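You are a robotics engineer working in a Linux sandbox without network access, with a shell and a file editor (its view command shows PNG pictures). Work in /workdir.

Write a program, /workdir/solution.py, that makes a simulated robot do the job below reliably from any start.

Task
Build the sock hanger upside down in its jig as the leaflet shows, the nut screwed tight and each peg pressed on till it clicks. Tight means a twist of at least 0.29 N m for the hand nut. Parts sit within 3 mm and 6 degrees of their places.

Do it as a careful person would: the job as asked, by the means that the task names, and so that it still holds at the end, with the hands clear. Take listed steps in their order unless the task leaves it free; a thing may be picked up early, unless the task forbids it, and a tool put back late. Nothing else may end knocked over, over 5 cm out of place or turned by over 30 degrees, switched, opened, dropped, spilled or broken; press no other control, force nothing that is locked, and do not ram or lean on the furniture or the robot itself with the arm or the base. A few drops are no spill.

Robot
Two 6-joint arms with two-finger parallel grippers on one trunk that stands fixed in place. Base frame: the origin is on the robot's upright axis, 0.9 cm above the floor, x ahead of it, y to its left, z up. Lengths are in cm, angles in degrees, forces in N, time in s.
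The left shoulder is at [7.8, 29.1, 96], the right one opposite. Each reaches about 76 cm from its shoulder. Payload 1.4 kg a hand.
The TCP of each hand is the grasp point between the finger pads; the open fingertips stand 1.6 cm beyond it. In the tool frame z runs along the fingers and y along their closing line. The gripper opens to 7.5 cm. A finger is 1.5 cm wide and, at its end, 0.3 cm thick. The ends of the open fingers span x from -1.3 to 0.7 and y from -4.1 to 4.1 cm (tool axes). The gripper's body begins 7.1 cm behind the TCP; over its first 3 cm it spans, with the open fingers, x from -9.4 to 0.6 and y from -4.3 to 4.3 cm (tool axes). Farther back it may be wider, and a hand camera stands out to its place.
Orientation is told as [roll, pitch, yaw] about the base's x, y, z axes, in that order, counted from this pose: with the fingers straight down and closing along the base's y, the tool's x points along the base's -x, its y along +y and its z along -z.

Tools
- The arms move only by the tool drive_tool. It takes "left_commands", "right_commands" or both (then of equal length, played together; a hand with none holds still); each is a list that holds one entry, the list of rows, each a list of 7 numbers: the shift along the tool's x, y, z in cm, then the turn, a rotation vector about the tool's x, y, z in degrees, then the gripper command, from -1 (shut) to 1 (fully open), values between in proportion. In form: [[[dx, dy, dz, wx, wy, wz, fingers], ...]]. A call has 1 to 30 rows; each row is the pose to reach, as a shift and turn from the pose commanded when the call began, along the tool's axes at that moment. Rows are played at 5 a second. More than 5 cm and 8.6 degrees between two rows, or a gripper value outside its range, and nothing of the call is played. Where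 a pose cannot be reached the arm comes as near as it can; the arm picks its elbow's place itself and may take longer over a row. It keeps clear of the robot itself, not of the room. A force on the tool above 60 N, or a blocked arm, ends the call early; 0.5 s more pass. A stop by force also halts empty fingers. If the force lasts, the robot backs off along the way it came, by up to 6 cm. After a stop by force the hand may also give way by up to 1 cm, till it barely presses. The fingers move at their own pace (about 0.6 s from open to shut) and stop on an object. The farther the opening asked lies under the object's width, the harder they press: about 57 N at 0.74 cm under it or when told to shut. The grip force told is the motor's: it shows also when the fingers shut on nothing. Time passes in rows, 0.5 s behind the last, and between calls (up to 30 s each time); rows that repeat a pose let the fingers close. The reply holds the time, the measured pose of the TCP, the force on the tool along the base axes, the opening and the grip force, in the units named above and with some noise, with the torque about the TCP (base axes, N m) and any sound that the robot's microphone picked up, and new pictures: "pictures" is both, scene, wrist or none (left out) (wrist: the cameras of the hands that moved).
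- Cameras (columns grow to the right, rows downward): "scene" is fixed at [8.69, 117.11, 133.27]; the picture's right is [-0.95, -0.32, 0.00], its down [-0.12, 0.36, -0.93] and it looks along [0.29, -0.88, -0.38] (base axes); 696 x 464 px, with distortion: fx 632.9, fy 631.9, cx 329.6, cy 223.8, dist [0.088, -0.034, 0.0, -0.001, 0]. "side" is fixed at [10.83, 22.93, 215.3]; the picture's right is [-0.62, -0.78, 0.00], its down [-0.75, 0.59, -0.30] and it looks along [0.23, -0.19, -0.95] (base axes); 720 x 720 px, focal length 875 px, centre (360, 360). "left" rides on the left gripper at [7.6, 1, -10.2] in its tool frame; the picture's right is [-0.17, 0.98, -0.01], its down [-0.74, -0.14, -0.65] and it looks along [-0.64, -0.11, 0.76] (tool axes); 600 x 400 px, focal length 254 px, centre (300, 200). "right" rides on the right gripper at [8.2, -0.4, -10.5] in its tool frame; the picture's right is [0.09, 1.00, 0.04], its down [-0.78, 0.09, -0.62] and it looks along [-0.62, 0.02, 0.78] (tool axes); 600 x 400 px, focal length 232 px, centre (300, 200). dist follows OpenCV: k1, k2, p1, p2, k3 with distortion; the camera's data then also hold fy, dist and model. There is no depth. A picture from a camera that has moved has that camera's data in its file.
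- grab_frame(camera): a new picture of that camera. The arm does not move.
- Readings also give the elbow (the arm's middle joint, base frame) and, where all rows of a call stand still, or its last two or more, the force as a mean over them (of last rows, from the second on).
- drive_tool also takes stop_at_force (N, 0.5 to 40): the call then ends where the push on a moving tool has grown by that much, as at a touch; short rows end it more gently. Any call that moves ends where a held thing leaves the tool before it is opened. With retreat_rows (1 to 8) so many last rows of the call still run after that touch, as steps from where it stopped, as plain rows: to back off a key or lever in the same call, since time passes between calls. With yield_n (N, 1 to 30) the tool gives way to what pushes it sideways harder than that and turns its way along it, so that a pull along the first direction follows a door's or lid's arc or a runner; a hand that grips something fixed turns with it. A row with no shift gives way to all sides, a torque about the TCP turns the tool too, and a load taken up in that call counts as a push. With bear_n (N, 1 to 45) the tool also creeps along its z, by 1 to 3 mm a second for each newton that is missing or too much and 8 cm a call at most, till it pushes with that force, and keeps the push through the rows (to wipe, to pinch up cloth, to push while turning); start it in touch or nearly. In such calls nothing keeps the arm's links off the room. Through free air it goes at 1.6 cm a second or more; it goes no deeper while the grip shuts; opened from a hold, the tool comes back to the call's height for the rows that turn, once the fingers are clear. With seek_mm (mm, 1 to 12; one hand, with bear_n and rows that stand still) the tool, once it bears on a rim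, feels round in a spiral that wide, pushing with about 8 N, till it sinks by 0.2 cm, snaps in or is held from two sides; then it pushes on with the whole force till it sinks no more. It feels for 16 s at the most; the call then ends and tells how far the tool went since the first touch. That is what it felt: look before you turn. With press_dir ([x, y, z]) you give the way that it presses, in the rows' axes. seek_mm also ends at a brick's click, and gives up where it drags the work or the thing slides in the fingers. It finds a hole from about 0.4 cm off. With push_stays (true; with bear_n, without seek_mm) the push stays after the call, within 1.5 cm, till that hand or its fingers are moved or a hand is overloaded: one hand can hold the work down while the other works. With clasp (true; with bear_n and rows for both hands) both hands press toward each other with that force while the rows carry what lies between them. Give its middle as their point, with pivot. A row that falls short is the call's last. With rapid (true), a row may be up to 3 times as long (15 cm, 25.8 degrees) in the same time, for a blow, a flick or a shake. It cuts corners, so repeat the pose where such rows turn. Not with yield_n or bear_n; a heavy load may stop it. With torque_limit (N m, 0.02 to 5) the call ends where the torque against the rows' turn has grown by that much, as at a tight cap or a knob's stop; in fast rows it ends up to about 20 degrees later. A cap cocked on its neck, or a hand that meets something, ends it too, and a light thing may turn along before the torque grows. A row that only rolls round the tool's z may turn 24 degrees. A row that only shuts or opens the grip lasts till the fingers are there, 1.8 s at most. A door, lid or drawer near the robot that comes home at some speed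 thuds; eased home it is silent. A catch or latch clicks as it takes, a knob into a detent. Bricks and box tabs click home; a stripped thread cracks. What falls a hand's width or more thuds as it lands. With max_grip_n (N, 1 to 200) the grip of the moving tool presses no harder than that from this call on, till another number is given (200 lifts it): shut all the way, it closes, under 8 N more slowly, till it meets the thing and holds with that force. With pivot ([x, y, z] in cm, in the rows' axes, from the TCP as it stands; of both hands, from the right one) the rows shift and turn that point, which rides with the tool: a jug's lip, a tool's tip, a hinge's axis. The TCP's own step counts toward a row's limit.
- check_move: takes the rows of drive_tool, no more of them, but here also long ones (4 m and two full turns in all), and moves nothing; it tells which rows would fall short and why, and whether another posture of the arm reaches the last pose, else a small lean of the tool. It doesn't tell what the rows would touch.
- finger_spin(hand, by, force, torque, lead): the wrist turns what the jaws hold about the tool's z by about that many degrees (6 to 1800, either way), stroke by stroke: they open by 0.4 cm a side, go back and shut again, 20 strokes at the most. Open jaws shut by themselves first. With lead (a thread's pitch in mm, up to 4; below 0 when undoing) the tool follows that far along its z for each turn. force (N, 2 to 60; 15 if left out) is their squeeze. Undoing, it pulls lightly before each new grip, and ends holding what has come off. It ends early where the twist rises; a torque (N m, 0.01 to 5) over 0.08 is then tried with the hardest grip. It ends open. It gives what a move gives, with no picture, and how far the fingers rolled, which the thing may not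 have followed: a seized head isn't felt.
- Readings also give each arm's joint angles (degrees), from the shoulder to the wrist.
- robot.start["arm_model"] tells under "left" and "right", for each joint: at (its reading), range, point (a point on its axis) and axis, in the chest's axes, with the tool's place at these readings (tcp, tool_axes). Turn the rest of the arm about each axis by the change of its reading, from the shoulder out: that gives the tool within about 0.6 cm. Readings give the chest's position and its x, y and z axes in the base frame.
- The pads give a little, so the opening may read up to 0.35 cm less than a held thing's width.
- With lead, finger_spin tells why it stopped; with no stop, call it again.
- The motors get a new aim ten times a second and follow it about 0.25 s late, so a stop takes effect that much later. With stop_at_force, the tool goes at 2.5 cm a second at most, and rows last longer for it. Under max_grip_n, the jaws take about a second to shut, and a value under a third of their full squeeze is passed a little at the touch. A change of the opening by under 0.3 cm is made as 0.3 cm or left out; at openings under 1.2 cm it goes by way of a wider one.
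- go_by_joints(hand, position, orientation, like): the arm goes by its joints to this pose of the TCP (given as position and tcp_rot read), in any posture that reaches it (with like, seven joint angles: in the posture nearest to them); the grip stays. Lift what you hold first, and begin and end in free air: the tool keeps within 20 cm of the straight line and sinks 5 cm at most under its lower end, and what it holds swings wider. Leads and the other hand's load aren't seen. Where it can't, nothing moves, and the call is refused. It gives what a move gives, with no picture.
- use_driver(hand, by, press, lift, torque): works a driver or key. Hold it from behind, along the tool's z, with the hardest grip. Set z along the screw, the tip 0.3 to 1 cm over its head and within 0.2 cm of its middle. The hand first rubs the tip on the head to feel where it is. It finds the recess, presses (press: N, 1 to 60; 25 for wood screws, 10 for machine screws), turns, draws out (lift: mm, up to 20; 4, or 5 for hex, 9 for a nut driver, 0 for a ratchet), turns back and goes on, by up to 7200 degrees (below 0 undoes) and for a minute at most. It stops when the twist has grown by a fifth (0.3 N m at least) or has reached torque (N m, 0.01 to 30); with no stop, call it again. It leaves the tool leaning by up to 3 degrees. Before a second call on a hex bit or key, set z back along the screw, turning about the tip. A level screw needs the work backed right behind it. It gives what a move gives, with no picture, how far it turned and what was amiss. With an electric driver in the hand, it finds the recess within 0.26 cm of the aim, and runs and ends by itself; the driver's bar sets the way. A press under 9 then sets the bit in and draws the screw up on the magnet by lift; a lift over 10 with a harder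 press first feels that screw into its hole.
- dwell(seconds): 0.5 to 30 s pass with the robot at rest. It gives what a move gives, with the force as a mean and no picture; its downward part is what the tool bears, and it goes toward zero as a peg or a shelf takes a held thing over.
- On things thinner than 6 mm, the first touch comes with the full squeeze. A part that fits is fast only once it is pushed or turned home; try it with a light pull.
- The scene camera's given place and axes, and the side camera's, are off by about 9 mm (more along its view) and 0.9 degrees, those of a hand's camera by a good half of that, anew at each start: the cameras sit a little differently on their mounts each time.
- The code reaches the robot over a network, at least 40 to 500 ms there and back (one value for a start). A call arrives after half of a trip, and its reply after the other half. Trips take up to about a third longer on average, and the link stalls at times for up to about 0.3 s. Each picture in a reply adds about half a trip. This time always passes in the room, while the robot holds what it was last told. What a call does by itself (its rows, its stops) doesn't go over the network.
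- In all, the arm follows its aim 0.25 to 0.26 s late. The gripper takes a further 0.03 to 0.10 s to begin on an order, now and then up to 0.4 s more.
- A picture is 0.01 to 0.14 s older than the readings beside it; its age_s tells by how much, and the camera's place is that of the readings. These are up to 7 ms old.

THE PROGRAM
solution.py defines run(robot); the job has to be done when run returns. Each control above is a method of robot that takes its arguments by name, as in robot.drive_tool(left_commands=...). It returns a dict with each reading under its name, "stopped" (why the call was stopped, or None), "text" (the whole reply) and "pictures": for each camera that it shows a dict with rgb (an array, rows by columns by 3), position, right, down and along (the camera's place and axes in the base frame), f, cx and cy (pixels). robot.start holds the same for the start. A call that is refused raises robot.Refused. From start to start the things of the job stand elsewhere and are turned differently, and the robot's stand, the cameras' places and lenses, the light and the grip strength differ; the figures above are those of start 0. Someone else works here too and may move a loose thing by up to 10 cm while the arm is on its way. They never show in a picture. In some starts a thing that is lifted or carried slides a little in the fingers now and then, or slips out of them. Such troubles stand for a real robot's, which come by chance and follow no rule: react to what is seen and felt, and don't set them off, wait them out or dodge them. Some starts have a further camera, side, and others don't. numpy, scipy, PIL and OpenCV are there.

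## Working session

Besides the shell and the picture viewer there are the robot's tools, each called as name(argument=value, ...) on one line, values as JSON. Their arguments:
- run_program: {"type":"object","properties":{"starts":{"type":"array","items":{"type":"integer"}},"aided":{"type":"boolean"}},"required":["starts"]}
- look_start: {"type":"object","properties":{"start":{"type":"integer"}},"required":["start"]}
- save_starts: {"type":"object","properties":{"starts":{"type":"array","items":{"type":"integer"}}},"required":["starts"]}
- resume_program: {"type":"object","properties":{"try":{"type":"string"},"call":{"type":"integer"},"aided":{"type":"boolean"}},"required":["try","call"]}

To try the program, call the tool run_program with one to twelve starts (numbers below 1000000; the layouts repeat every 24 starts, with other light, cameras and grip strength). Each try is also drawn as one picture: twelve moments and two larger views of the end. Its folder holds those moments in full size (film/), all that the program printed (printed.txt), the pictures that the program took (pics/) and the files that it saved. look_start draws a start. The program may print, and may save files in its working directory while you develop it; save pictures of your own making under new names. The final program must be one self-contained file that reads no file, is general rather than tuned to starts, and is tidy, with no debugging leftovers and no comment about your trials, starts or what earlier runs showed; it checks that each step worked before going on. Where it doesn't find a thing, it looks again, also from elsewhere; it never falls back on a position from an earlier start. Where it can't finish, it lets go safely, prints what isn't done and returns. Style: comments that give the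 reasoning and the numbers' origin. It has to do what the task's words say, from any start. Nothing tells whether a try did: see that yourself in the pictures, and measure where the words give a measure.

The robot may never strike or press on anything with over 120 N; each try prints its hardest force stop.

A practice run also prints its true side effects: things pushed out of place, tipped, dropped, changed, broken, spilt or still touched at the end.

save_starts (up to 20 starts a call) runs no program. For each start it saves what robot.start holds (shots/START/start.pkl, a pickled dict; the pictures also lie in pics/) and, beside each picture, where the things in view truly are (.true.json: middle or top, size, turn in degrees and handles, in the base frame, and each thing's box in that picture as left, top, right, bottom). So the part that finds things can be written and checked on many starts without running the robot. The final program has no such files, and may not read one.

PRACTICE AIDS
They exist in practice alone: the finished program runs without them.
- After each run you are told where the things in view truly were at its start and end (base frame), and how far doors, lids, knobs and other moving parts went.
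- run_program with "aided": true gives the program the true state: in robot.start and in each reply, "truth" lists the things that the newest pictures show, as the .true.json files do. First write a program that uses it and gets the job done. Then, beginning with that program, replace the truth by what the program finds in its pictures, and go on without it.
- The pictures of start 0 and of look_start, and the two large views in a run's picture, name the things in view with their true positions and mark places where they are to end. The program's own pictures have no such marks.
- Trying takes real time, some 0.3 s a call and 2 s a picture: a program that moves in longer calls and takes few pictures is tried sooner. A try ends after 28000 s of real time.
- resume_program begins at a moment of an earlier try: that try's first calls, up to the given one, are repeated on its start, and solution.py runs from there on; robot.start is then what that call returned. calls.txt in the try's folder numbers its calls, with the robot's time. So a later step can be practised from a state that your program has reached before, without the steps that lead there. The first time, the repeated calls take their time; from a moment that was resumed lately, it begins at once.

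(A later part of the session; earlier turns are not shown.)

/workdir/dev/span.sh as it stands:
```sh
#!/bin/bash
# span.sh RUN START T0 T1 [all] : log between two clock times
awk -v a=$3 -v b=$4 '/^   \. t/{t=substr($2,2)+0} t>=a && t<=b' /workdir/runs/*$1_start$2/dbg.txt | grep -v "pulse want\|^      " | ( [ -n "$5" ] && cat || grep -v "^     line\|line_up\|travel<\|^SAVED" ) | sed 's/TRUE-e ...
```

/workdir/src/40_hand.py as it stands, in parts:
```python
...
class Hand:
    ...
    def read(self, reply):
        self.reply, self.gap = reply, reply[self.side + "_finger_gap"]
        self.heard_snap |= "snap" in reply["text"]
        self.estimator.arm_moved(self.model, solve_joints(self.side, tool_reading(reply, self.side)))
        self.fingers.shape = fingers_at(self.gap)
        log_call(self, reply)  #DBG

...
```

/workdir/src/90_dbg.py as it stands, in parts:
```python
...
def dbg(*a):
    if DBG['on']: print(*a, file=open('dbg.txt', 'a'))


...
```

```bash
cd /workdir && dev/span.sh 036 11 2197 2400 | sed -E "s/ \['stops so far[^]]*\]//; s/lag \[[^]]*\] //" | cut -c1-150 | grep -v "^ press"
```

```text
 . t2197.6 l move<press_home [56.33 2.84 91.42] F [-2.0, 1.0, -5.6] gap 4.13
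PICK peg blue right (2.85, -0.47, 180, 44) (0, 0) [60.75 -42.67 74.53] cost 1.6 seat
 . t2210.8 r move<settle [56.99 -43.38 76.77] F [0.2, 0.9, 2.5] gap 2.83
 . t2212.8 r move<pick [57.23 -43.16 75.5 ] F [0.3, -2.7, 5.1] gap 2.83
 . t2214.1 r pulse<settle<pick [57.25 -43.32 75.56] F [-1.3, -0.8, -1.0] gap 2.83
 . t2215.3 r pulse<settle<pick [57.22 -43.34 75.52] F [1.0, -0.8, -1.4] gap 2.83
 . t2216.6 r pulse<settle<pick [57.1 -43.29 75.44] F [1.2, -0.8, -0.4] gap 2.83
 at grasp err [-0.06 -0.02 0.08] T [0.66 0.01 0.02] tilt 93/93 foot [73.4, 75.3]
 . t2218.1 r grip<shut<pick [57.1 -43.27 75.44] F [0.2, -0.5, 0.4] gap 1.04
 . t2219.5 r move<pick [57.46 -43.37 79.58] F [-2.1, -0.3, -4.1] gap 1.04
 lifted gap 1.04 T [0.66 -0.07 -0.04] tilt 94/94 foot [77.7, 79.6]
 . t2228.7 r move<landings [36.05 -18.79 87.47] F [-0.6, -2.6, 3.9] gap 1.04
 hover [0.18 -0.04 1.5 ] T [0.53 0.2 -0.11] tilt 1/2 foot [83.6, 89.0]
 . t2233.1 r land<landings<plug [36.01 -18.53 86.97] F [-5.5, 0.8, 5.6] gap 1.04
 . t2234.1 r land<landings<plug [35.97 -18.5 86.93] F [-6.5, 1.3, 7.3] gap 1.04
 . t2237.0 r sink<push<landings [36. -18.39 86.94] F [-1.8, -1.7, 8.4] gap 1.04
 land [0.23 0.61 1.19] want [0. 0. 0.89] T [0.5 0.22 -0.08] tilt 4/4 foot [83.2, 88.7]
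 . t2238.6 r move<landings [35.88 -18.47 87.62] F [-1.0, -0.7, -5.4] gap 1.04
 . t2240.1 r move<landings [35.77 -18.65 87.8 ] F [6.8, -3.0, -3.1] gap 1.04
 hover [0.04 0.04 1.9 ] T [0.54 0.15 -0.2 ] tilt 1/1 foot [83.9, 89.2]
 . t2243.1 r land<landings<plug [35.72 -18.71 87.07] F [-4.8, 1.4, 5.4] gap 1.04
 . t2246.1 r sink<push<landings [35.77 -18.57 87.03] F [-2.3, -0.7, 7.6] gap 1.04
 land [-0.14 0.33 1.2 ] want [-0.01 -0.05 1.19] T [0.53 0.16 -0.2 ] tilt 2/2 foot [83.2, 88.6]
 . t2249.2 r sink<push<plug [35.7 -18.54 86.88] F [-2.3, -3.0, 14.3] gap 1.04
 . t2250.8 r relax<clings<plug [35.79 -18.49 87.18] F [-2.4, 0.2, 1.7] gap 1.04
 . t2252.3 r move<clings [35.84 -18.45 89.67] F [-0.3, 0.6, -4.7] gap 1.04
 pull rise 2.49 lift 0.17 sup 0.78 T [0.54 0.04 -0.22] tilt 2/2 foot [85.8, 91.1]
 . t2253.9 r move<landings [35.73 -18.72 87.73] F [-0.3, -2.1, 3.2] gap 1.04
 hover [-0.08 -0.01 1.75] T [0.59 0.11 -0.15] tilt 1/1 foot [83.8, 89.1]
 . t2258.3 r land<landings<plug [35.66 -18.76 86.98] F [-3.5, 0.2, 5.7] gap 1.04
 . t2261.3 r sink<push<landings [35.73 -18.67 86.94] F [0.3, -2.2, 7.0] gap 1.04
 land [0.02 0.09 1.05] want [-0.01 -0.03 1.2 ] T [0.54 0.18 -0.14] tilt 1/0 foot [83.1, 88.5]
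 . t2264.5 r sink<push<plug [35.66 -18.66 86.71] F [-0.2, -3.4, 12.7] gap 1.04
 sink [0.1 0.15 0.94] T [0.5 0.16 -0.02] tilt 0/1 foot [83.1, 88.4]
 . t2265.8 r click<plug<mount [35.75 -18.65 86.83] F [-1.6, -0.4, 9.8] gap 1.04
 . t2266.9 r click<plug<mount [35.75 -18.67 86.81] F [-1.5, -0.6, 10.5] gap 1.04
 . t2268.0 r click<plug<mount [35.75 -18.68 86.79] F [-1.5, 0.0, 11.0] gap 1.04
 . t2269.1 r click<plug<mount [35.75 -18.73 86.76] F [-1.9, -0.3, 11.2] gap 1.04
 . t2270.1 r click<plug<mount [35.73 -18.74 86.74] F [-1.2, 0.7, 14.4] gap 1.04
 . t2271.2 r click<plug<mount [35.71 -18.73 86.72] F [-1.1, -1.3, 14.6] gap 1.04
 . t2272.2 r click<plug<mount [35.71 -18.83 86.44] F [-0.4, 1.2, 15.3] gap 1.04
 . t2273.5 r click<plug<mount [35.71 -18.9 86.39] F [0.5, 1.2, 16.8] gap 1.04
 . t2274.5 r click<plug<mount [35.68 -18.89 86.31] F [-0.3, 0.0, 19.0] gap 1.04
 . t2275.6 r click<plug<mount [35.66 -18.89 86.23] F [-1.3, -0.4, 21.2] gap 1.04
 . t2276.7 r click<plug<mount [35.62 -18.93 86.13] F [0.3, 0.0, 24.2] gap 1.04
 . t2277.9 r click<plug<mount [35.52 -18.99 85.96] F [0.1, 1.3, 26.6] gap 1.04
 . t2279.0 r click<plug<mount [35.41 -19.02 85.67] F [2.0, 0.7, 28.9] gap 1.04
 . t2280.6 r click<plug<mount [35.65 -18.8 86.34] F [2.3, -1.8, 6.3] gap 1.04
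 . t2282.5 r relax<plug<mount [37.93 -18.67 95.06] F [0.5, 1.8, -5.8] gap 1.04
 . t2284.7 r relax<clings<plug [37.92 -20.24 101.58] F [-6.7, 7.6, 0.0] gap 1.04 ['right hand out of reach, approached as far as the arm can: row 3 (r
 . t2285.8 r resync<relax<clings<plug [37.68 -20.15 101.61] F [0.1, -0.1, -0.3] gap 1.04
 . t2287.3 r move<clings [37.84 -20.18 102.82] F [0.4, -1.5, -5.9] gap 1.04
 pull rise 1.16 lift 0.00 sup 0.00 T [0.48 0.29 -0.22] tilt 37/38 foot [99.8, 105.1]
 . t2290.4 r move<landings [35.86 -18.58 87.71] F [-0.5, -1.5, 3.9] gap 1.04
 hover [0.22 0.18 1.8 ] T [0.49 0.07 -0.18] tilt 1/1 foot [83.9, 89.2]
 . t2297.3 r land<landings<plug [35.3 -18.95 86.3 ] F [-4.3, 1.7, 1.4] gap 1.04
 . t2300.2 r sink<push<landings [35.26 -19.11 85.21] F [-1.4, -0.7, 2.7] gap 1.04
 land [-0.56 -0.56 -0.75] want [-0.01 -0.12 1.19] T [0.55 0.08 -0.23] tilt 5/4 foot [81.2, 86.6]
 . t2301.9 r move<landings [35.54 -19.13 87.92] F [0.1, -0.6, -3.9] gap 1.04
 . t2303.4 r move<landings [35.81 -18.81 87.69] F [0.7, 0.8, 4.0] gap 1.04
 hover [0.17 -0.11 1.75] T [0.44 0.14 -0.24] tilt 2/1 foot [83.7, 89.1]
 . t2307.8 r land<landings<plug [35.26 -18.91 86.29] F [-3.2, 0.8, 2.0] gap 1.04
 . t2310.7 r sink<push<landings [35.31 -19.13 85.23] F [1.9, -0.2, 3.0] gap 1.04
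 land [-0.47 -0.57 -0.74] want [-0.01 -0.12 1.19] T [0.49 0.1 -0.24] tilt 5/3 foot [81.2, 86.6]
 . t2312.5 r move<landings [35.48 -19.12 87.86] F [-0.1, 0.3, -4.4] gap 1.04
 . t2314.1 r move<landings [35.78 -18.86 87.71] F [0.5, 0.7, 4.1] gap 1.04
 hover [0.11 -0.18 1.76] T [0.48 0.19 -0.15] tilt 2/1 foot [83.8, 89.2]
 . t2318.6 r land<landings<plug [35.37 -18.89 86.25] F [-2.7, 1.3, 1.5] gap 1.04
 . t2321.5 r sink<push<landings [35.24 -19.07 85.21] F [-2.8, 0.5, 3.2] gap 1.04
 land [-0.67 -0.5 -0.76] want [-0.01 -0.12 1.19] T [0.49 0.14 -0.22] tilt 6/4 foot [81.2, 86.6]
 . t2323.3 r move<landings [35.52 -19.12 88.14] F [1.0, 1.2, -4.6] gap 1.04
 . t2324.3 r relax<clings<plug [35.37 -19.11 88.16] F [-2.3, 1.8, -0.6] gap 1.04
 . t2325.8 r move<clings [35.33 -19.09 90.47] F [-0.1, 0.4, -4.1] gap 1.04
 pull rise 2.31 lift 0.00 sup 0.00 T [0.5 0.16 -0.18] tilt 6/4 foot [86.4, 91.9]
SETBACK the peg did not find its pin
 . t2327.0 r relax<recover<persist [35.22 -19.09 90.44] F [-0.5, 0.2, -0.3] gap 1.04
 . t2328.7 r move<recover [35.12 -19.07 93.47] F [0.1, 1.0, -4.0] gap 1.04
 . t2339.6 r move<lay_down [34.86 19. 75.41] F [-1.0, 1.8, 3.5] gap 1.04
 . t2340.8 r pulse<settle<lay_down [34.75 19.41 75.58] F [0.5, -0.2, -0.8] gap 1.04
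 . t2341.9 r relax<let_go<lay_down [34.74 19.42 75.6 ] F [1.0, 2.7, -1.3] gap 1.04
 . t2343.4 r grip<let_go<lay_down [34.75 19.41 75.6 ] F [2.7, 4.6, -1.2] gap 2.34
 . t2345.1 r move<let_go [35.02 19.71 79.85] F [-0.8, -0.2, -4.2] gap 2.34
 laid True T [0.57 0.17 -0.03] tilt 93/93 foot [73.4, 75.3]
PICK peg blue right (2.85, -0.47, 180, 34) (0, 0) [37.89 21.36 74.55] cost 1.6 seat
 . t2350.3 r move<settle [34.82 19.71 77.08] F [-0.5, -1.2, 4.0] gap 2.83
 . t2352.4 r move<pick [34.91 19.64 75.53] F [1.1, 0.4, 3.8] gap 2.83
 . t2353.6 r pulse<settle<pick [34.92 19.57 75.43] F [0.2, 1.7, -1.0] gap 2.83
 . t2354.9 r pulse<settle<pick [35.03 19.54 75.44] F [1.6, 4.4, -1.3] gap 2.83
 . t2356.2 r pulse<settle<pick [35.03 19.53 75.44] F [-0.6, 0.2, -1.5] gap 2.83
 . t2357.4 r pulse<settle<pick [35.02 19.53 75.43] F [-1.5, 0.4, -0.5] gap 2.83
 at grasp err [0.28 -0.02 -0.09] T [0.68 0.19 -0.03] tilt 93/92 foot [73.4, 75.3]
 . t2358.9 r grip<shut<pick [35.02 19.54 75.43] F [-1.3, -1.2, 0.4] gap 1.04
 . t2360.3 r move<pick [35.11 19.52 79.2 ] F [-0.1, 0.1, -3.9] gap 1.04
 lifted gap 1.04 T [0.56 0.32 -0.13] tilt 93/94 foot [77.2, 79.2]
 . t2370.6 r move<landings [35.34 -16.93 87.01] F [-2.0, 1.2, 4.2] gap 1.04
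 hover [0.08 0.02 1.53] T [0.51 0.11 -0.21] tilt 1/1 foot [83.5, 88.8]
 . t2374.9 r land<landings<plug [35.13 -17.14 85.8 ] F [-2.4, -3.2, 3.3] gap 1.04
 . t2377.1 r sink<push<landings [35.04 -16.95 84.76] F [0.5, 0.2, 2.4] gap 1.04
 land [-0.33 0.03 -0.71] want [0. 0. 0.89] T [0.55 0.11 -0.27] tilt 1/1 foot [81.2, 86.5]
 . t2378.5 r relax<clings<plug [35.05 -16.96 84.8 ] F [0.7, 1.3, -0.3] gap 1.04
 . t2380.0 r move<clings [35.07 -16.94 87.25] F [-0.5, -0.3, -4.2] gap 1.04
 pull rise 2.45 lift 0.00 sup 0.00 T [0.61 0.09 -0.25] tilt 0/1 foot [83.7, 89.0]
 . t2381.5 r move<landings [35.03 -17. 87.31] F [1.2, 3.3, -3.8] gap 1.04
 . t2382.9 r move<landings [35.13 -16.92 86.86] F [0.2, 0.2, 3.9] gap 1.04
 hover [-0.15 0.08 1.41] T [0.63 -0.03 -0.29] tilt 1/1 foot [83.4, 88.7]
 . t2388.7 r land<landings<plug [35.09 -17.19 85.71] F [-2.6, -3.0, 3.5] gap 1.04
 . t2390.9 r sink<push<landings [34.99 -17.05 84.73] F [0.8, 1.3, 2.8] gap 1.04
 land [-0.36 -0.03 -0.71] want [0. 0. 0.89] T [0.59 0.09 -0.37] tilt 1/0 foot [81.2, 86.5]
 . t2392.3 r relax<clings<plug [35. -17.05 84.76] F [-0.9, -1.1, 0.4] gap 1.04
 . t2393.8 r move<clings [35. -17.06 87.17] F [-0.9, 0.3, -3.9] gap 1.04
 pull rise 2.41 lift 0.00 sup 0.00 T [0.58 0.11 -0.3 ] tilt 1/0 foot [83.6, 89.0]
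 . t2395.2 r move<landings [34.96 -17.1 87.22] F [0.1, 1.7, -3.9] gap 1.04
 . t2396.5 r move<landings [35.24 -16.93 86.7 ] F [-2.5, -4.3, 1.8] gap 1.04
 hover [-0.04 0.05 1.29] T [0.62 0.08 -0.37] tilt 1/1 foot [83.2, 88.5]
```

```bash
cd /workdir && cat src/40_hand.py
```

```text
# ---------------------------------------------------------------------------
# A hand: its motion, its readings and the room that it takes up
# ---------------------------------------------------------------------------

class Setback(Exception):
    """A step did not work; the job looks again and tries anew."""


def tool_reading(reply, side):
    axes = Rotation.from_euler("xyz", reply[side + "_tcp_rot"], degrees=True).as_matrix()
    return pose(reply[side + "_position"], axes @ DOWN)


def finger_points():
    """Points on the +y finger, each with the room it wants: little at the tip, which the camera guides."""
    out = []
    for z in (1.58, 1.15, 0.6, 0.0, -0.6, -1.3, -2.2, -3.1, -4.0, -5.3, -6.3):
        far = np.interp(z, (-5.3, -4.0, -1.06, 1.58), (-9.4, -5.6, -2.93, -0.7))
        inner, outer = (np.interp(z, (-5.0, -1.06, 1.58), ys) for ys in ((0.33, 0.07, 0.0), (2.4, 0.75, 0.28)))
        room = np.interp(z, (-5.3, 0.0, 1.58), (0.7, 0.3, 0.22))
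        out += [(x, y, z, room) for x in np.linspace(far, 0.55, 3 if z > 1 else 5 if z > -1 else 8) for y in (inner, outer)]
    return np.array(out)


def body_points(camera):
    """The same for the gripper's body, its motor and plug, and the camera on its rod; round parts count as balls."""
    palm = [(x, y, z, 0.8) for x in np.linspace(-9.4, 0.6, 8) for y in np.linspace(-4.3, 4.3, 7) for z in (-7.1, -9.3)]
    motor = [(x, y, z, 1.0) for z in range(-20, -9, 2) for x, y, _ in circle(3.0, 0, -4.4, sides=10)]
    plug = [(-9.4, y, z, 0.8) for y in (-1.5, 0, 1.5) for z in (-10.7, -12)]
    middle = camera[:3, 3] - camera[:3, 2]
    cube = [(*(middle + camera[:3, :3] @ corner), 1.2) for corner in itertools.product((-1.2, 0, 1.2), repeat=3)]
    rod = [(x, middle[1], middle[2], 1.8) for x in np.linspace(0, middle[0], 6)]
    return np.array(palm + motor + plug + cube + rod)


class Hand:
    OPEN = 7.5
    # Measured on the robot: a joint trails its command by about this much before friction lets it
    # move, downward and upward, and this is its stiffness in N cm per degree.
    LEAD = np.array([[-0.4, -1.8, -1.2, -1.4, -1.0, -0.95], [0.35, 1.35, 0.95, 1.2, 1.05, 0.9]])
    STIFFNESS = np.array([80, 80, 80, 10, 10, 10]) * 100 * RAD
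    PULSE_GAIN = np.array([0.25, 0.5, 0.5, 0.38, 0.28, 0.38])  # the share of a one-row pulse, beyond the lead, that it follows
    PULSE_SCATTER = np.array([0.09, 0.25, 0.25, 0.14, 0.08, 0.1])
    FINGER_POINTS = finger_points()
    SWIVEL_MOTOR = np.vstack([circle(3.1, out, sides=12) for out in np.linspace(3, 8.5, 5)])  # along the fifth joint's axis

    def __init__(self, robot, side, estimator):
        self.robot, self.side, self.estimator = robot, side, estimator
        view = robot.start["pictures"][side]
        u, _, v = np.linalg.svd(np.transpose([view["right"], view["down"], view["along"]]))
        self.model = estimator.add_arm(side, inverse(tool_reading(robot.start, side)) @ pose(view["position"], u @ v))
        self.gains = white_balance(view["rgb"])
        self.fingers = Thing("fingers", fingers_at(self.OPEN), "dark", pose(), self.model, False)
        self.palm = Thing("palm", PALM, "dark", pose(), self.model, False)
        self.body = body_points(self.model.bracket)
        self.park = np.array([60 if side == "left" else -60, -12, 14, 80, 0, 0.0])  # folded, out to its side
        self.berth = Thing("berth", PALM, "dark", chain(side, self.park)[0], scales=False)
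        self.friction, self.held, self.opening = self.LEAD.copy(), None, self.OPEN
        self.strayed = self.heard_snap = False
        self.threshold = 1.2 * self.LEAD  # the pulse that just moves a joint
        self.read(robot.start)
        self.aim = self.model.joints.copy()

    @property
    def parked(self):
        return np.abs(self.model.links - self.park).max() < 8

    @property
    def load(self):
        return self.held and (self.held, self.held.frame)

    @property
    def lead(self):
        return self.lead_at(self.model.joints)

    def lead_at(self, joints):
        """The shoulder's friction grows with its load, that is, with how far out the wrist stands."""
        reach = max(norm((chain(self.side, joints)[1][4] - MOUNT[self.side])[:2]), 22)
        return self.friction + np.outer((-0.042, 0.027), np.eye(6)[1]) * (reach - 40)

    def learn(self, moved, share):
        """Correct the leads by how far the joints trail that have just moved up (1) or down (-1), unless one is held back."""
        excess = (self.aim - self.model.joints - self.lead) * (moved == [[-1], [1]])
        if (excess * moved).max() < 1.0:
            self.friction = np.clip(self.friction + share * np.clip(excess, -0.7, 0.7), self.LEAD - 0.6, self.LEAD + 0.6)

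    def read(self, reply):
        self.reply, self.gap = reply, reply[self.side + "_finger_gap"]
        self.heard_snap |= "snap" in reply["text"]
        self.estimator.arm_moved(self.model, solve_joints(self.side, tool_reading(reply, self.side)))
        self.fingers.shape = fingers_at(self.gap)
        log_call(self, reply)  #DBG

    def points(self, links, gap):
        """The tool's pose at these joint angles, points on the hand and forearm, and the room each wants."""
        tool, pivots, axes = chain(self.side, links)
        finger = self.FINGER_POINTS + (0, gap / 2, 0, 0)
        local = np.vstack([finger, finger * (1, -1, 1, 1), self.body])
        forearm = (np.linspace(pivots[2], pivots[3], 5)[:, None] + 4 * np.vstack([np.eye(3), -np.eye(3)])).reshape(-1, 3)
        skin = np.vstack([forearm, pivots[4] + self.SWIVEL_MOTOR @ (axes[3], np.cross(axes[4], axes[3]), axes[4])])
        points = apply(self.model.mount, np.vstack([apply(tool, local[:, :3]), skin]))
        return self.model.mount @ tool, points, np.append(local[:, 3], np.full(len(skin), 1.5))

    def play(self, aims, opening=None, picture=False, pace=1.0, **options):
        """Command a series of motor angles, in rows short enough for the robot."""
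        self.opening = self.opening if opening is None else min(opening, self.OPEN)
        steps = []
        for last, aim in zip([self.aim, *aims], aims):
            for count in itertools.count(1):
                between = np.linspace(last, aim, count + 1)
                tools = [chain(self.side, joints)[0] for joints in between]
                moves = [inverse(a) @ b for a, b in zip(tools, tools[1:])]
                if all(norm(m[:3, 3]) < 4.7 * pace and np.trace(m) > 2 + 2 * math.cos(7.8 * pace * RAD) for m in moves):
                    break
            steps += zip(between[1:], tools[1:])
        while steps:
            start, rows = inverse(chain(self.side, self.aim)[0]), []
            while steps and len(rows) < 30 and (not rows or norm(rows[-1][3:6]) < 100):
                self.aim, tool = steps.pop(0)
                move = start @ tool
                rows.append([float(value) for value in (*move[:3, 3], *turn_of(move[:3, :3]), 2 * self.opening / self.OPEN - 1)])
            if picture and not steps:
                options["pictures"] = "wrist"
            self.read(self.robot.drive_tool(**{self.side + "_commands": [rows]}, **options))
            if self.reply["stopped"] or "out of reach" in self.reply["text"]:
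                self.aim, self.strayed = self.model.joints.copy(), True
                raise Setback(f"the {self.side} arm stopped: {self.reply['stopped'] or 'out of reach'}")

    def resync(self):
        """After a stop the commanded pose is unknown; an absolute move to where the hand is makes it known."""
        if self.strayed:
            self.aim, self.strayed = self.model.joints.copy(), False
            with contextlib.suppress(self.robot.Refused):
                self.read(self.robot.go_by_joints(hand=self.side, position=self.reply[self.side + "_position"],
                                                  orientation=self.reply[self.side + "_tcp_rot"]))

    def follow(self, path, share=1.0, free=True, **options):
        """Take the joints along a path of true angles, leading each by what its friction holds back."""
        before = last = self.model.joints
        lead, aims = self.aim - before, []
        for links in path:
            joints = self.model.joints_for(links)
            step = joints - last
            # A joint that is to rest gets half its lead, so that the motors' noise doesn't shift it.
            lead, former = np.where(np.abs(step) > 0.05, share * np.where(step < 0, *self.lead_at(joints)), lead / 2), lead
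            if not aims or np.abs(lead - former).max() > 1.5:
                aims.append(last + 0.8 * lead)
            aims.append(joints + lead)
            last = joints
        aims = list(np.clip(aims, JOINT_MIN, JOINT_MAX))
        final = np.abs(aims[-1] - aims[-2]).max()
        if final > 3:  # slow down at the end, or the arm would coast past
            aims.insert(-1, aims[-1] + (aims[-2] - aims[-1]) / final)
        self.play(aims, **options)
        went = self.model.joints - before
        log_lead(self, went, step)  #DBG
        if free:  # or else what the hand touches has held the joints back too
            self.learn(np.sign(step) * (np.minimum(went * np.sign(step), np.abs(step)) > 0.25), 0.15)

    def move(self, tool, **options):
        """Move the tool straight to a pose."""
        start = self.model.pose
        shift, spin = tool[:3, 3] - start[:3, 3], turn_of(tool[:3, :3] @ start[:3, :3].T)
        count = int(max(norm(shift) / 2.5, norm(spin) / 7)) + 1
        self.follow([self.model.links_for(nudged(start, shift * k / count, spin * k / count))
                     for k in range(1, count + 1)], **options)

    def settle(self, tool, within, tries=4):
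        """Correct by the readings till the fingertips are where the pose puts them; height counts half."""
        weights = np.diag([1, 1, 0.5])
        for _ in range(tries):
            at = apply(self.model.pose, Z)
            miss = weights @ (apply(tool, Z) - at)
            if norm(miss) < within:
                break
            if norm(miss) > 0.7:
                self.move(tool, share=0.9)
            else:
                self.pulse(self.small_step(weights @ jacobian(self.side, self.model.links, at)[:3], miss))

    def small_step(self, effects, miss):
        """A step of the joints that makes up for a miss. Each joint that moves adds scatter, so few are used."""
        options = []
        for used in map(list, itertools.chain(*(itertools.combinations(range(6), n + 1) for n in range(len(miss))))):
            wanted = np.zeros(6)
            wanted[used] = np.linalg.lstsq(np.vstack([effects[:, used], 0.02 * np.eye(len(used))]), np.pad(miss, (0, len(used))), rcond=None)[0]
            scatter = (self.PULSE_SCATTER * ramp(np.abs(wanted), 0.02, 0.06) + 0.3 * np.abs(wanted)) * norm(effects.T)
            options.append((norm(np.hstack([scatter, 2 * (miss - effects @ wanted), 0.05 * wanted])), wanted))
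        wanted = min(options, key=lambda option: option[0])[1]
        return wanted / max(1, norm(wanted))

    def pulse(self, wanted):
        """Make small steps by a short pulse, which the joints follow only in part: that is finer than a steady command."""
        before, way = self.model.joints, ((wanted > 0).astype(int), np.arange(6))
        share = ramp(np.abs(wanted), 0.02, 0.06)
        self.play([before + share * self.threshold[way] + wanted / self.PULSE_GAIN, before + wanted + self.lead.mean(0)])
        short = wanted - (self.model.joints - before)
        self.threshold[way] += share * np.clip(0.4 * short / self.PULSE_GAIN, -0.3, 0.3)
        self.threshold = self.LEAD * np.clip(self.threshold / self.LEAD, 0.6, 2.4)
        dbg('     pulse want', wanted, 'got', self.model.joints - before)  #DBG

    def lift(self, step):
        """Raise the hand a little by the shoulder alone; friction holds the other joints just where they are."""
        before = self.model.joints
        aim = before + self.lead.mean(0)
        aim[1] = before[1] + self.lead[0, 1] - step
        self.play([aim])
        self.learn(-np.eye(6)[1], 0.5)

    def line_up(self, point, target, within):
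        """Bring a point of the tool to where the shoulder alone will let it down on the target."""
        for count in range(10):
            at = apply(self.model.pose, point)
            rates = jacobian(self.side, self.model.links, at)[:3]
            landing = np.eye(3)[:2] - np.outer(rates[:2, 1] / rates[2, 1], Z)
            miss = landing @ (target - at)
            dbg('     line', -miss, 'air %.2f' % (at - target)[2])  #DBG
            wanted = self.small_step(landing @ rates, miss)
            air = (at - target)[2] + min(rates[2] @ wanted, 0)
            if air < 0.1:
                self.lift((air - 0.3) / rates[2, 1])
            elif norm(miss) > within + 0.003 * count:
                self.pulse(wanted)
            else:
                break

    def shaken(self, aim, strength):
        """Rows that shake the wrist about a command: that frees its friction, so a part can centre itself."""
        return [aim + strength * self.LEAD[1] * (0, 0, 0, pitch, swivel, pitch) for pitch, swivel in
                ((1, 0), (-1, 1), (1, -1), (-1, 1), (0, -1), (0, 0))]

    def land(self, point, target):
        """Let a point of the tool down by the shoulder, till it bears on the target or has dropped past it."""
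        at = apply(self.model.pose, point)
        middle = self.model.joints + self.lead.mean(0)
        down = np.eye(6)[1] * (self.lead[1, 1] + ((target - at)[2] - 0.7) / jacobian(self.side, self.model.links, at)[2, 1])
        # The wrist leans against the landing, but by less than would move it in the air.
        brace = np.clip(self.push_offset(at, -Z * 2), 0.6 * self.lead[0], 0.6 * self.lead[1]) * (0, 0, 0, 1, 1, 1)
        self.play([middle + 0.5 * down, middle + down, middle + down + brace])
        for _ in range(3):  # where friction has held the shoulder back, go on for as long as the point sinks
            height = apply(self.model.pose, point)[2]
            if height > target[2] + 0.12:
                self.play([self.aim + 0.45 * np.eye(6)[1]])
            if apply(self.model.pose, point)[2] > height - 0.05 and height < target[2] + 0.6:
                break

    def sink(self, point, force, depth, strength, rub=0):
        """Push a point of the tool straight down with a light force, shaking the wrist.

        With rub, it first rubs along the closing line with that force, and twists by as many degrees, while the push grows.
        """
        joints, tool, at = self.model.joints, self.model.pose, apply(self.model.pose, point)
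        step = self.model.links_for(nudged(tool, -Z * depth)) - self.model.links
        lead = np.where(step < 0, *self.lead) * ramp(np.abs(step), 0, 0.2) * (0, 1, 1, 0.5, 0, 0)
        down, across = step + lead + self.push_offset(at, -Z * force), self.push_offset(at, tool[:3, 1] * rub)
        twist = self.model.links_for(pose(at, turn(Z * rub)) @ pose(-at) @ tool) - self.model.links
        rubbing = [joints + down * (0.35 + 0.04 * row) + across * math.sin(1.3 * row) + twist * math.sin(0.8 * row) for row in range(16 * (rub > 0))]
        self.play(rubbing + [joints + down] + self.shaken(joints + down, strength), picture=True)

    def push_offset(self, point, force):
        """How far beyond their angles the joints must be commanded to press with a force at a point."""
        return jacobian(self.side, self.model.links, point)[:3].T @ force / RAD / self.STIFFNESS

    def strongest_push(self, point, force, leans):
        """The offsets that press down with a force, or None: the robot counts a tool that trails by 40 degrees as blocked.

        A push that leans outward, along the fingers, bends the soft wrist less.
        """
        outward = unit((point - MOUNT[self.side]) * (1, 1, 0))
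        offsets = (self.push_offset(point, force * (outward * math.tan(lean * RAD) - Z)) for lean in leans)
        return next((offset for offset in offsets if norm(offset @ chain(self.side, self.model.links)[2]) < 40), None)

    def wring(self, path, limits):
        """Turn clockwise step by step, till the twist (N cm) passes that step's limit or the grip slips; gives the twists.

        Only the wrist's last joint is asked: the others' friction is far greater than the twist.
        """
        twists = np.full(len(path), np.nan)
        with contextlib.suppress(Setback):
            for step, links in enumerate(path):
                self.follow([links], free=not np.any(twists > 15))
                twists[step] = (self.STIFFNESS * (self.aim - self.model.joints - self.LEAD[1]))[5]
                dbg("     twist %.0f" % twists[step])  #DBG
                if twists[step] > limits[step]:
                    break
        self.relax()
        return twists

    def relax(self):
        """Command the joints to where they are, so that they push no more."""
        self.resync()
        with contextlib.suppress(Setback):
            self.play([self.model.joints + self.lead.mean(0)])
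        self.resync()

    def rest(self):
        """A stop of the other arm sets this one's command to its readings too; so make it that already."""
        self.resync()
        if np.abs(self.aim - self.model.joints).max() > 0.3:
            self.play([self.model.joints])

    def grip(self, opening, picture=False):
        self.play([self.aim] * 2, opening, picture)

    def picture(self):
        data = self.reply["pictures"].get(self.side) or self.robot.grab_frame(camera=self.side)["pictures"][self.side]
        picture = Picture(data, self.gains, self.model)
        picture.hidden = picture.mask([self.fingers, self.palm], 1.0, 3)
        return picture
```

```bash
cd /workdir && grep -n "t2279.0\|t2280.6\|t2282.5\|t2284.7\|t2285.8\|t2287.3" -A2 runs/036_start11/dbg.txt | cut -c1-900; grep -n -E "22(79|80|81|82|83|84|85)\." runs/036_start11/calls.txt | cut -c1-500; cat src/90_dbg.py | sed -n 1,100p
```

```text
4777:   . t2279.0 r click<plug<mount [ 35.41 -19.02  85.67] lag [  0.1   5.9   3.4  -4.1 -29.4   0.4] F [2.0, 0.7, 28.9] gap 1.04  ['stops so far: 2, the hardest at 60 N']
4778-  press 35 [2.0, 0.7, 28.9] [-0.35 -0.38 -1.15] False
4779:   . t2280.6 r click<plug<mount [ 35.65 -18.8   86.34] lag [ -0.1   7.4   4.5  -5.4 -34.4   0.6] F [2.3, -1.8, 6.3] gap 1.04  ['stops so far: 2, the hardest at 60 N']
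4780-  press 40 [2.3, -1.8, 6.3] [-0.1  -0.15 -0.48] False
4781:   . t2282.5 r relax<plug<mount [ 37.93 -18.67  95.06] lag [  4.    0.9   4.3  -8.4 -24.2   4.2] F [0.5, 1.8, -5.8] gap 1.04  ['stops so far: 2, the hardest at 60 N']
4782-      v554 peg blue sup 0.60 out 91 shown 0.57 sur 0.4 [ 0.01  0.01 -0.01 -0.07  0.04  0.05 -0.  ]
4783-      v554 hub white sup 0.05 out 86 shown 0.38 sur 0.4 [-0.01 -0.03 -0.04 -0.05  0.04 -0.01 -0.  ]
--
4796:   . t2284.7 r relax<clings<plug [ 37.92 -20.24 101.58] lag [  2.7  -7.9  11.9 -38.8 -13.5  37. ] F [-6.7, 7.6, 0.0] gap 1.04  ['right hand out of reach, approached as far as the arm can: row 3 (row 3: joint 4, 5 at its end (1 is at the shoulder); short by 1.5 cm and 4.0 degrees)', 'stops so far: 2, the hardest at 60 N']
4797:   . t2285.8 r resync<relax<clings<plug [ 37.68 -20.15 101.61] lag [-0.1 -0.   0.2 -1.5  1.   0.3] F [0.1, -0.1, -0.3] gap 1.04  ['stops so far: 2, the hardest at 60 N']
4798:   . t2287.3 r move<clings [ 37.84 -20.18 102.82] lag [-0.  -2.3 -1.1  0.7  1.4 -0.7] F [0.4, -1.5, -5.9] gap 1.04  ['stops so far: 2, the hardest at 60 N']
4799-      v555 arm teal sup 0.00 out 29 shown 0.14 sur 0.0 [-0. -0.  0.  0.  0.  0. -0.]
4800-      v555 arm teal sup 0.00 out 29 shown 0.14 sur 0.0 [-0. -0.  0.  0.  0.  0. -0.]
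1246:1246 2279.0 s drive_tool
1247:1247 2280.6 s drive_tool
1248:1248 2282.5 s drive_tool
1249:1249 2282.9 s grab_frame
1250:1250 2284.7 s drive_tool
1251:1251 2285.8 s go_by_joints
def draw_fit(im, fit, k, org=(0, 0)):
    if not hasattr(fit, 'dbg'): return
    pixels, normals, misses, left, found, trust, hits = fit.dbg
    if len(pixels) != len(fit.border): return
    for p, n, m, l, h, b in zip(pixels, normals, misses, left, hits, fit.border):
        q = (p + n * (m - l) + .5 - org) * k - .5
        cv2.circle(im, (int(q[0] * 8), int(q[1] * 8)), 6 if k < 2.5 else 9, ((0, 255, 0) if b else (255, 255, 0)) if h else ((0, 0, 255) if b else (255, 0, 255)), -1, cv2.LINE_AA, 3)


def crop_fit(fit, size=400, more=()):
    pic = fit.picture
    px = fit.dbg[0] if hasattr(fit, 'dbg') else pic.project(fit.thing.position[None])[0]
    c = (px.min(0) + px.max(0)) / 2; r = max((px.max(0) - px.min(0)).max() / 2 + 8, 25)
    k = size / (2 * r); org = c - r + .5
    M = np.array([[k, 0, (.5 - org[0]) * k - .5], [0, k, (.5 - org[1]) * k - .5]])
    im = cv2.warpAffine(np.clip(pic.rgb[..., ::-1], 0, 255).astype(np.uint8), M, (size, size), flags=cv2.INTER_CUBIC)
    for f in (fit, *more): draw_fit(im, f, k, org)
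    return im




import os, pickle, time, sys
np.set_printoptions(precision=2, suppress=True, linewidth=250, legacy="1.25")
DBG = dict(calls=-2, pic=None, n=0, im=None, on=True, truth=None, clock=0., setbacks=0, most=14)


def dbg(*a):
    if DBG['on']: print(*a, file=open('dbg.txt', 'a'))


def log_call(hand, r):
    DBG['calls'] += 1; DBG['truth'] = r.get('truth'); DBG['clock'] = r['clock']
    ex = [l for l in r['text'].split('\n') if l.strip() and not l.startswith(('left_', 'right_', 'chest', 'clock', 'left joints allow', 'right joints allow', 'pictures', 'picture'))]
    f = sys._getframe(2); names = []
    while f and len(names) < 4: names.append(f.f_code.co_name); f = f.f_back
    if hasattr(hand, 'aim'):
        dbg('   .', 't%.1f' % r['clock'], hand.side[0], '<'.join(n for n in names if n not in ('play', 'follow')), hand.model.pose[:3, 3], 'lag', (hand.aim - hand.model.joints).round(1), 'F', r[hand.side + '_force'], 'gap', hand.gap, r['stopped'] or '', ex or '')


def flush_pic():
    if DBG['im'] is not None:
        os.makedirs('v', exist_ok=True); cv2.imwrite('v/%03d.jpg' % DBG['n'], DBG['im'], [cv2.IMWRITE_JPEG_QUALITY, 88])


def log_fit(hand, picture, fit):
    if not DBG['on']: return
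    if DBG['pic'] is not picture:
        flush_pic(); DBG['pic'] = picture; DBG['n'] += 1
        DBG['im'] = cv2.resize(np.clip(picture.rgb[..., ::-1], 0, 255).astype(np.uint8), None, fx=2, fy=2, interpolation=cv2.INTER_CUBIC)
    if fit is not None and fit.outline > 15:
        draw_fit(DBG['im'], fit, 2)
        dbg('      v%d' % DBG['n'], fit.thing.kind, fit.thing.material, 'sup %.2f out %.0f shown %.2f sur %.1f' % (fit.support, fit.outline, fit.shown, fit.surprise), fit.change)


NAMES = dict(arm='hanger arm', disc='clamp disc', nut='hand nut', peg='swivel peg', hub='hanger hub', board='pin board')
MIDS = dict(arm=1.02, disc=0.41, nut=1.27, peg=2.68, hub=-1.63, board=0.8)


def truth_of(thing, scale, frame=None):
    if not DBG['truth'] or thing.kind not in NAMES: return ''
    frame = thing.pose if frame is None else frame
    c = apply(frame, Z * MIDS[thing.kind] * scale)
    L = [t for t in DBG['truth'] if t['name'] == NAMES[thing.kind]]
    if not L: return ''
    t = min(L, key=lambda t: norm(t['centre'] - c))
    return 'TRUE-est %s tilt %s/%.0f yaw %s/%.0f foot %s' % (t['centre'] - c, t['tilt'], angle_between(frame[:3, 2], Z), t['yaw'], heading(frame[:3, 0]), t['foot_top_z'])


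def log_lead(hand, went, step):
    if DBG['on']: print(hand.side, *np.concatenate([hand.model.joints, hand.aim - hand.model.joints, went, step]).round(2), file=open('lead.txt', 'a'))


def checkpoint(W, name, *more):
    rb = W.hands[0].robot
    if not DBG['on']: return
    for h in W.hands: h.robot = None
    tr, W.troubles = W.troubles, None
    import types
    m = sys.modules.setdefault(Thing.__module__, types.ModuleType(Thing.__module__))
    for k, v in globals().items():
        if isinstance(v, type) and v.__module__ == Thing.__module__: setattr(m, k, v)
    pickle.dump((W, *more), open(name + '.pkl', 'wb')); dbg("SAVED", name, "clock", DBG["clock"])
    for h in W.hands: h.robot = rb
    W.troubles = tr


def restore(robot, path):
    import types
    m = sys.modules.setdefault(Thing.__module__, types.ModuleType(Thing.__module__))
    for k, v in globals().items():
        if isinstance(v, type) and v.__module__ == Thing.__module__: setattr(m, k, v)
    W, *more = pickle.load(open(path, 'rb'))
    for h in W.hands: h.robot = robot; h.__dict__.setdefault('heard_snap', False)
    W.troubles = (Setback, robot.Refused) if robot else (Setback,); W.planner = Raker(W); W.__dict__.setdefault('ready', set()); W.__dict__.setdefault('strokes_left', 50)
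    for m, seats in W.seats.items():
        for s in seats: s.__dict__.setdefault('fast', bool(s.part) and m in ('teal', 'orange')); s.__dict__.setdefault('tried', False)
    return (W, *more)
```

```bash
cd /workdir && python - <<'E'
import glob,re
for f in sorted(glob.glob('runs/0[2-3]*_start*/dbg.txt')):
    L=open(f).read().split('\n')
    for i,l in enumerate(L):
        m=re.match(r'\s+press (\d+) \[([^\]]*)\].*(True|False)',l)
        if m:
            F=[float(x) for x in m[2].split(',')]
            if int(m[1])>14 and F[2]<0.5*int(m[1]):
                print(f,i); print(L[i-1][:230]); print(l); print(L[i+1][:200])
E
grep -n "stops so far: 2" runs/036_start11/dbg.txt | head -2 | cut -c1-600; cat dev/resume.py; cat dev/build.py
```

```text
runs/036_start11/dbg.txt 4779
   . t2280.6 r click<plug<mount [ 35.65 -18.8   86.34] lag [ -0.1   7.4   4.5  -5.4 -34.4   0.6] F [2.3, -1.8, 6.3] gap 1.04  ['stops so far: 2, the hardest at 60 N']
  press 40 [2.3, -1.8, 6.3] [-0.1  -0.15 -0.48] False
   . t2282.5 r relax<plug<mount [ 37.93 -18.67  95.06] lag [  4.    0.9   4.3  -8.4 -24.2   4.2] F [0.5, 1.8, -5.8] gap 1.04  ['stops so far: 2, the hardest at 60 N']
3375:   . t1656.6 r click<plug<mount [ 40.84 -14.33  85.91] lag [ -0.1   9.3   4.4 -11.6 -32.5   0.8] F [0.8, -0.6, 3.5] gap 1.04 stopped in row 1 (right hand): the arm was blocked; the commanded pose is now the measured one ['heard: snap', 'stops so far: 2, the hardest at 60 N', 'stopped in row 1 (right hand): the arm was blocked; the commanded pose is now the measured one']
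3376:   . t1657.7 r resync<relax<let_go<mount [ 40.85 -14.23  86.1 ] lag [-0.1  0.1  0.1 -0.3 -0.4  0. ] F [1.4, -0.5, 0.8] gap 1.04  ['stops so far: 2, the hardest at 60 N']


def run(robot):
    import glob, re
    for f in sorted(glob.glob('/workdir/runs/*/dbg.txt'))[::-1]:
        names = [m.group(1) for m in re.finditer(r'SAVED (\S+) clock (\S+)', open(f).read()) if abs(float(m.group(2)) - robot.start['clock']) < 0.051]
        if names:
            job, *_ = restore(robot, f.replace('dbg.txt', names[-1] + '.pkl'))
            if norm(np.subtract(job.hands[0].reply['left_position'], robot.start['left_position'])) < 1.5 and norm(np.subtract(job.hands[1].reply['right_position'], robot.start['right_position'])) < 1.5: break
    else:
        raise SystemExit('no checkpoint')
    dbg('RESUME', f, names)
    try:
        if not job.seats: job.persist(job.make_ready)
        for m in KIT:
            job.persist(job.fill, m)
            if m == globals().get('UNTIL'): return
        job.persist(job.withdraw)
    finally:
        flush_pic()
import glob,sys,re
final='final' in sys.argv
extra=[a for a in sys.argv[1:] if a.endswith('.py')]
out=[]
for f in sorted(glob.glob('/workdir/src/*.py'))+extra:
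    if final and '_dbg' in f: continue
    for l in open(f):
        if final and l.rstrip().endswith('#DBG'): continue
        out.append(l)
s=''.join(out).rstrip()+'\n'
compile(s,'solution.py','exec')
open('/workdir/solution.py','w').write(s); print(s.count('\n'),'lines')
```

```bash
cd /workdir && cat > solution.py <<'E'
def run(robot):
    print(robot.start["text"]); print({k: v for k, v in robot.start.items() if k not in ("text", "pictures", "truth", "arm_model")})
    r = robot.grab_frame(camera="right")
    r = robot.grab_frame(camera="scene")
E
```

```text
(no output)
```

resume_program(try="036_start11", call=1247, aided=true)

```text
start 11: the program ran to its end; ended at 2282 s after 2 calls; force stops 1, the hardest at 60 N; side effects: hanger blue is still touched; picture: runs/037_start11/film.png
truly, at the start (base frame, cm): hanger arm middle [30.8, 11.1, 74.7], turned -82.0 degrees; hanger arm middle [35.0, 14.6, 74.7], turned -83.0 degrees; hanger arm middle [52.6, 20.1, 74.7], turned 63.0 degrees; hanger arm middle [60.9, 10.5, 74.7], turned -17.0 degrees; clamp disc middle [31.8, 26.5, 74.1], turned -97.0 degrees; swivel peg middle [28.0, -10.6, 74.4], turned 105.0 degrees; swivel peg middle [58.8, -43.1, 74.4], turned -171.0 degrees; swivel peg middle [50.2, -46.3, 74.4], turned 163.0 degrees; swivel peg middle [62.5, -5.6, 74.4], turned 121.0 degrees; swivel peg middle [38.4, -8.8, 75.3], turned -44.0 degrees; swivel peg middle [31.6, -27.7, 74.4], turned -116.0 degrees; swivel peg middle [59.7, -36.1, 74.4], turned -84.0 degrees; swivel peg middle [38.5, -33.2, 75.2], turned 53.0 degrees; hand nut middle [40.1, -49.0, 74.9], turned 94.0 degrees; swivel peg middle [59.4, -21.6, 74.8], turned -64.0 degrees; hanger hub middle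 [46.8, -7.6, 79.5], turned -88.0 degrees
truly, at the end (base frame, cm): hanger arm middle [53.1, -1.5, 82.2], turned 43.0 degrees; hanger arm middle [53.1, -13.7, 82.2], turned -43.0 degrees; hanger arm middle [40.5, -13.7, 82.2], turned -137.0 degrees; hanger arm middle [40.7, -1.4, 82.2], turned 133.0 degrees; clamp disc middle [46.9, -7.6, 82.7], turned -27.0 degrees; swivel peg middle [52.6, -13.2, 85.0], turned -161.0 degrees; swivel peg middle [36.2, -17.7, 85.3], turned -91.0 degrees; swivel peg middle [41.1, -13.2, 85.0], turned -75.0 degrees; swivel peg middle [62.5, -5.6, 74.4], turned 121.0 degrees; swivel peg middle [52.6, -2.1, 85.0], turned 124.0 degrees; swivel peg middle [57.4, 2.5, 85.0], turned 150.0 degrees; swivel peg middle [41.2, -2.0, 85.0], turned -50.0 degrees; swivel peg middle [57.4, -17.7, 85.0], turned -169.0 degrees; hand nut middle [46.8, -7.7, 84.4], turned 116.0 degrees; swivel peg middle [41.3, 12.3, 74.4], turned 0.0 degrees; hanger hub middle [46.8, -7.7, 79.5], turned -89.0 degrees
clock: 2280.6
left_position: [15.9, 47.78, 103.01]
left_tcp_rot: [1.3, -9.7, 57.4]
left_force: [-0.7, 0.0, 0.6]
left_moment: [-0.01, -0.02, 0.01]
left_finger_gap: 4.13
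left_grip_force: 0.1
left_joint angles: [-59.7, -13.0, 0.0, 103.7, 79.6, 90.9, -2.2]
left_elbow: [4.0, 26.58, 121.71]
right_position: [35.92, -18.65, 86.39]
right_tcp_rot: [1.4, 43.5, -89.0]
right_force: [1.6, -1.4, 5.8]
right_moment: [0.16, 0.1, 0.02]
right_finger_gap: 1.04
right_grip_force: 49.5
right_joint angles: [-6.3, 23.1, 0.0, 124.5, 37.3, 46.7, 81.4]
right_elbow: [18.29, -31.4, 120.29]
right joints allow a turn about the tool's z of: [30.0, -210.0]
chest position: [-0.0, -0.0, 96.0]
chest axes: [[1.0, 0.0, 0.0], [0.0, 1.0, 0.0], [0.0, 0.0, 1.0]]
stops so far: 2, the hardest at 60 N
{'stopped': None, 'clock': 2280.6, 'left_position': [15.9, 47.78, 103.01], 'left_tcp_rot': [1.3, -9.7, 57.4], 'left_force': [-0.7, 0.0, 0.6], 'left_moment': [-0.01, -0.02, 0.01], 'left_finger_gap': 4.13, 'left_grip_force': 0.1, 'left_joint angles': [-59.7, -13.0, 0.0, 103.7, 79.6, 90.9, -2.2], 'left_elbow': [4.0, 26.58, 121.71], 'right_position': [35.92, -18.65, 86.39], 'right_tcp_rot': [1.4, 43.5, -89.0], 'right_force': [1.6, -1.4, 5.8], 'right_moment': [0.16, 0.1, 0.02], 'right_finger_gap': 1.04, 'right_grip_force': 49.5, 'right_joint angles': [-6.3, 23.1, 0.0, 124.5, 37.3, 46.7, 81.4], 'right_elbow': [18.29, -31.4, 120.29], "right joints allow a turn about the tool's z of": [30.0, -210.0], 'chest position': [-0.0, -0.0, 96.0], 'chest axes': [[1.0, 0.0, 0.0], [0.0, 1.0, 0.0], [0.0, 0.0, 1.0]], 'stops so far': '2, the hardest at 60 N'}
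```

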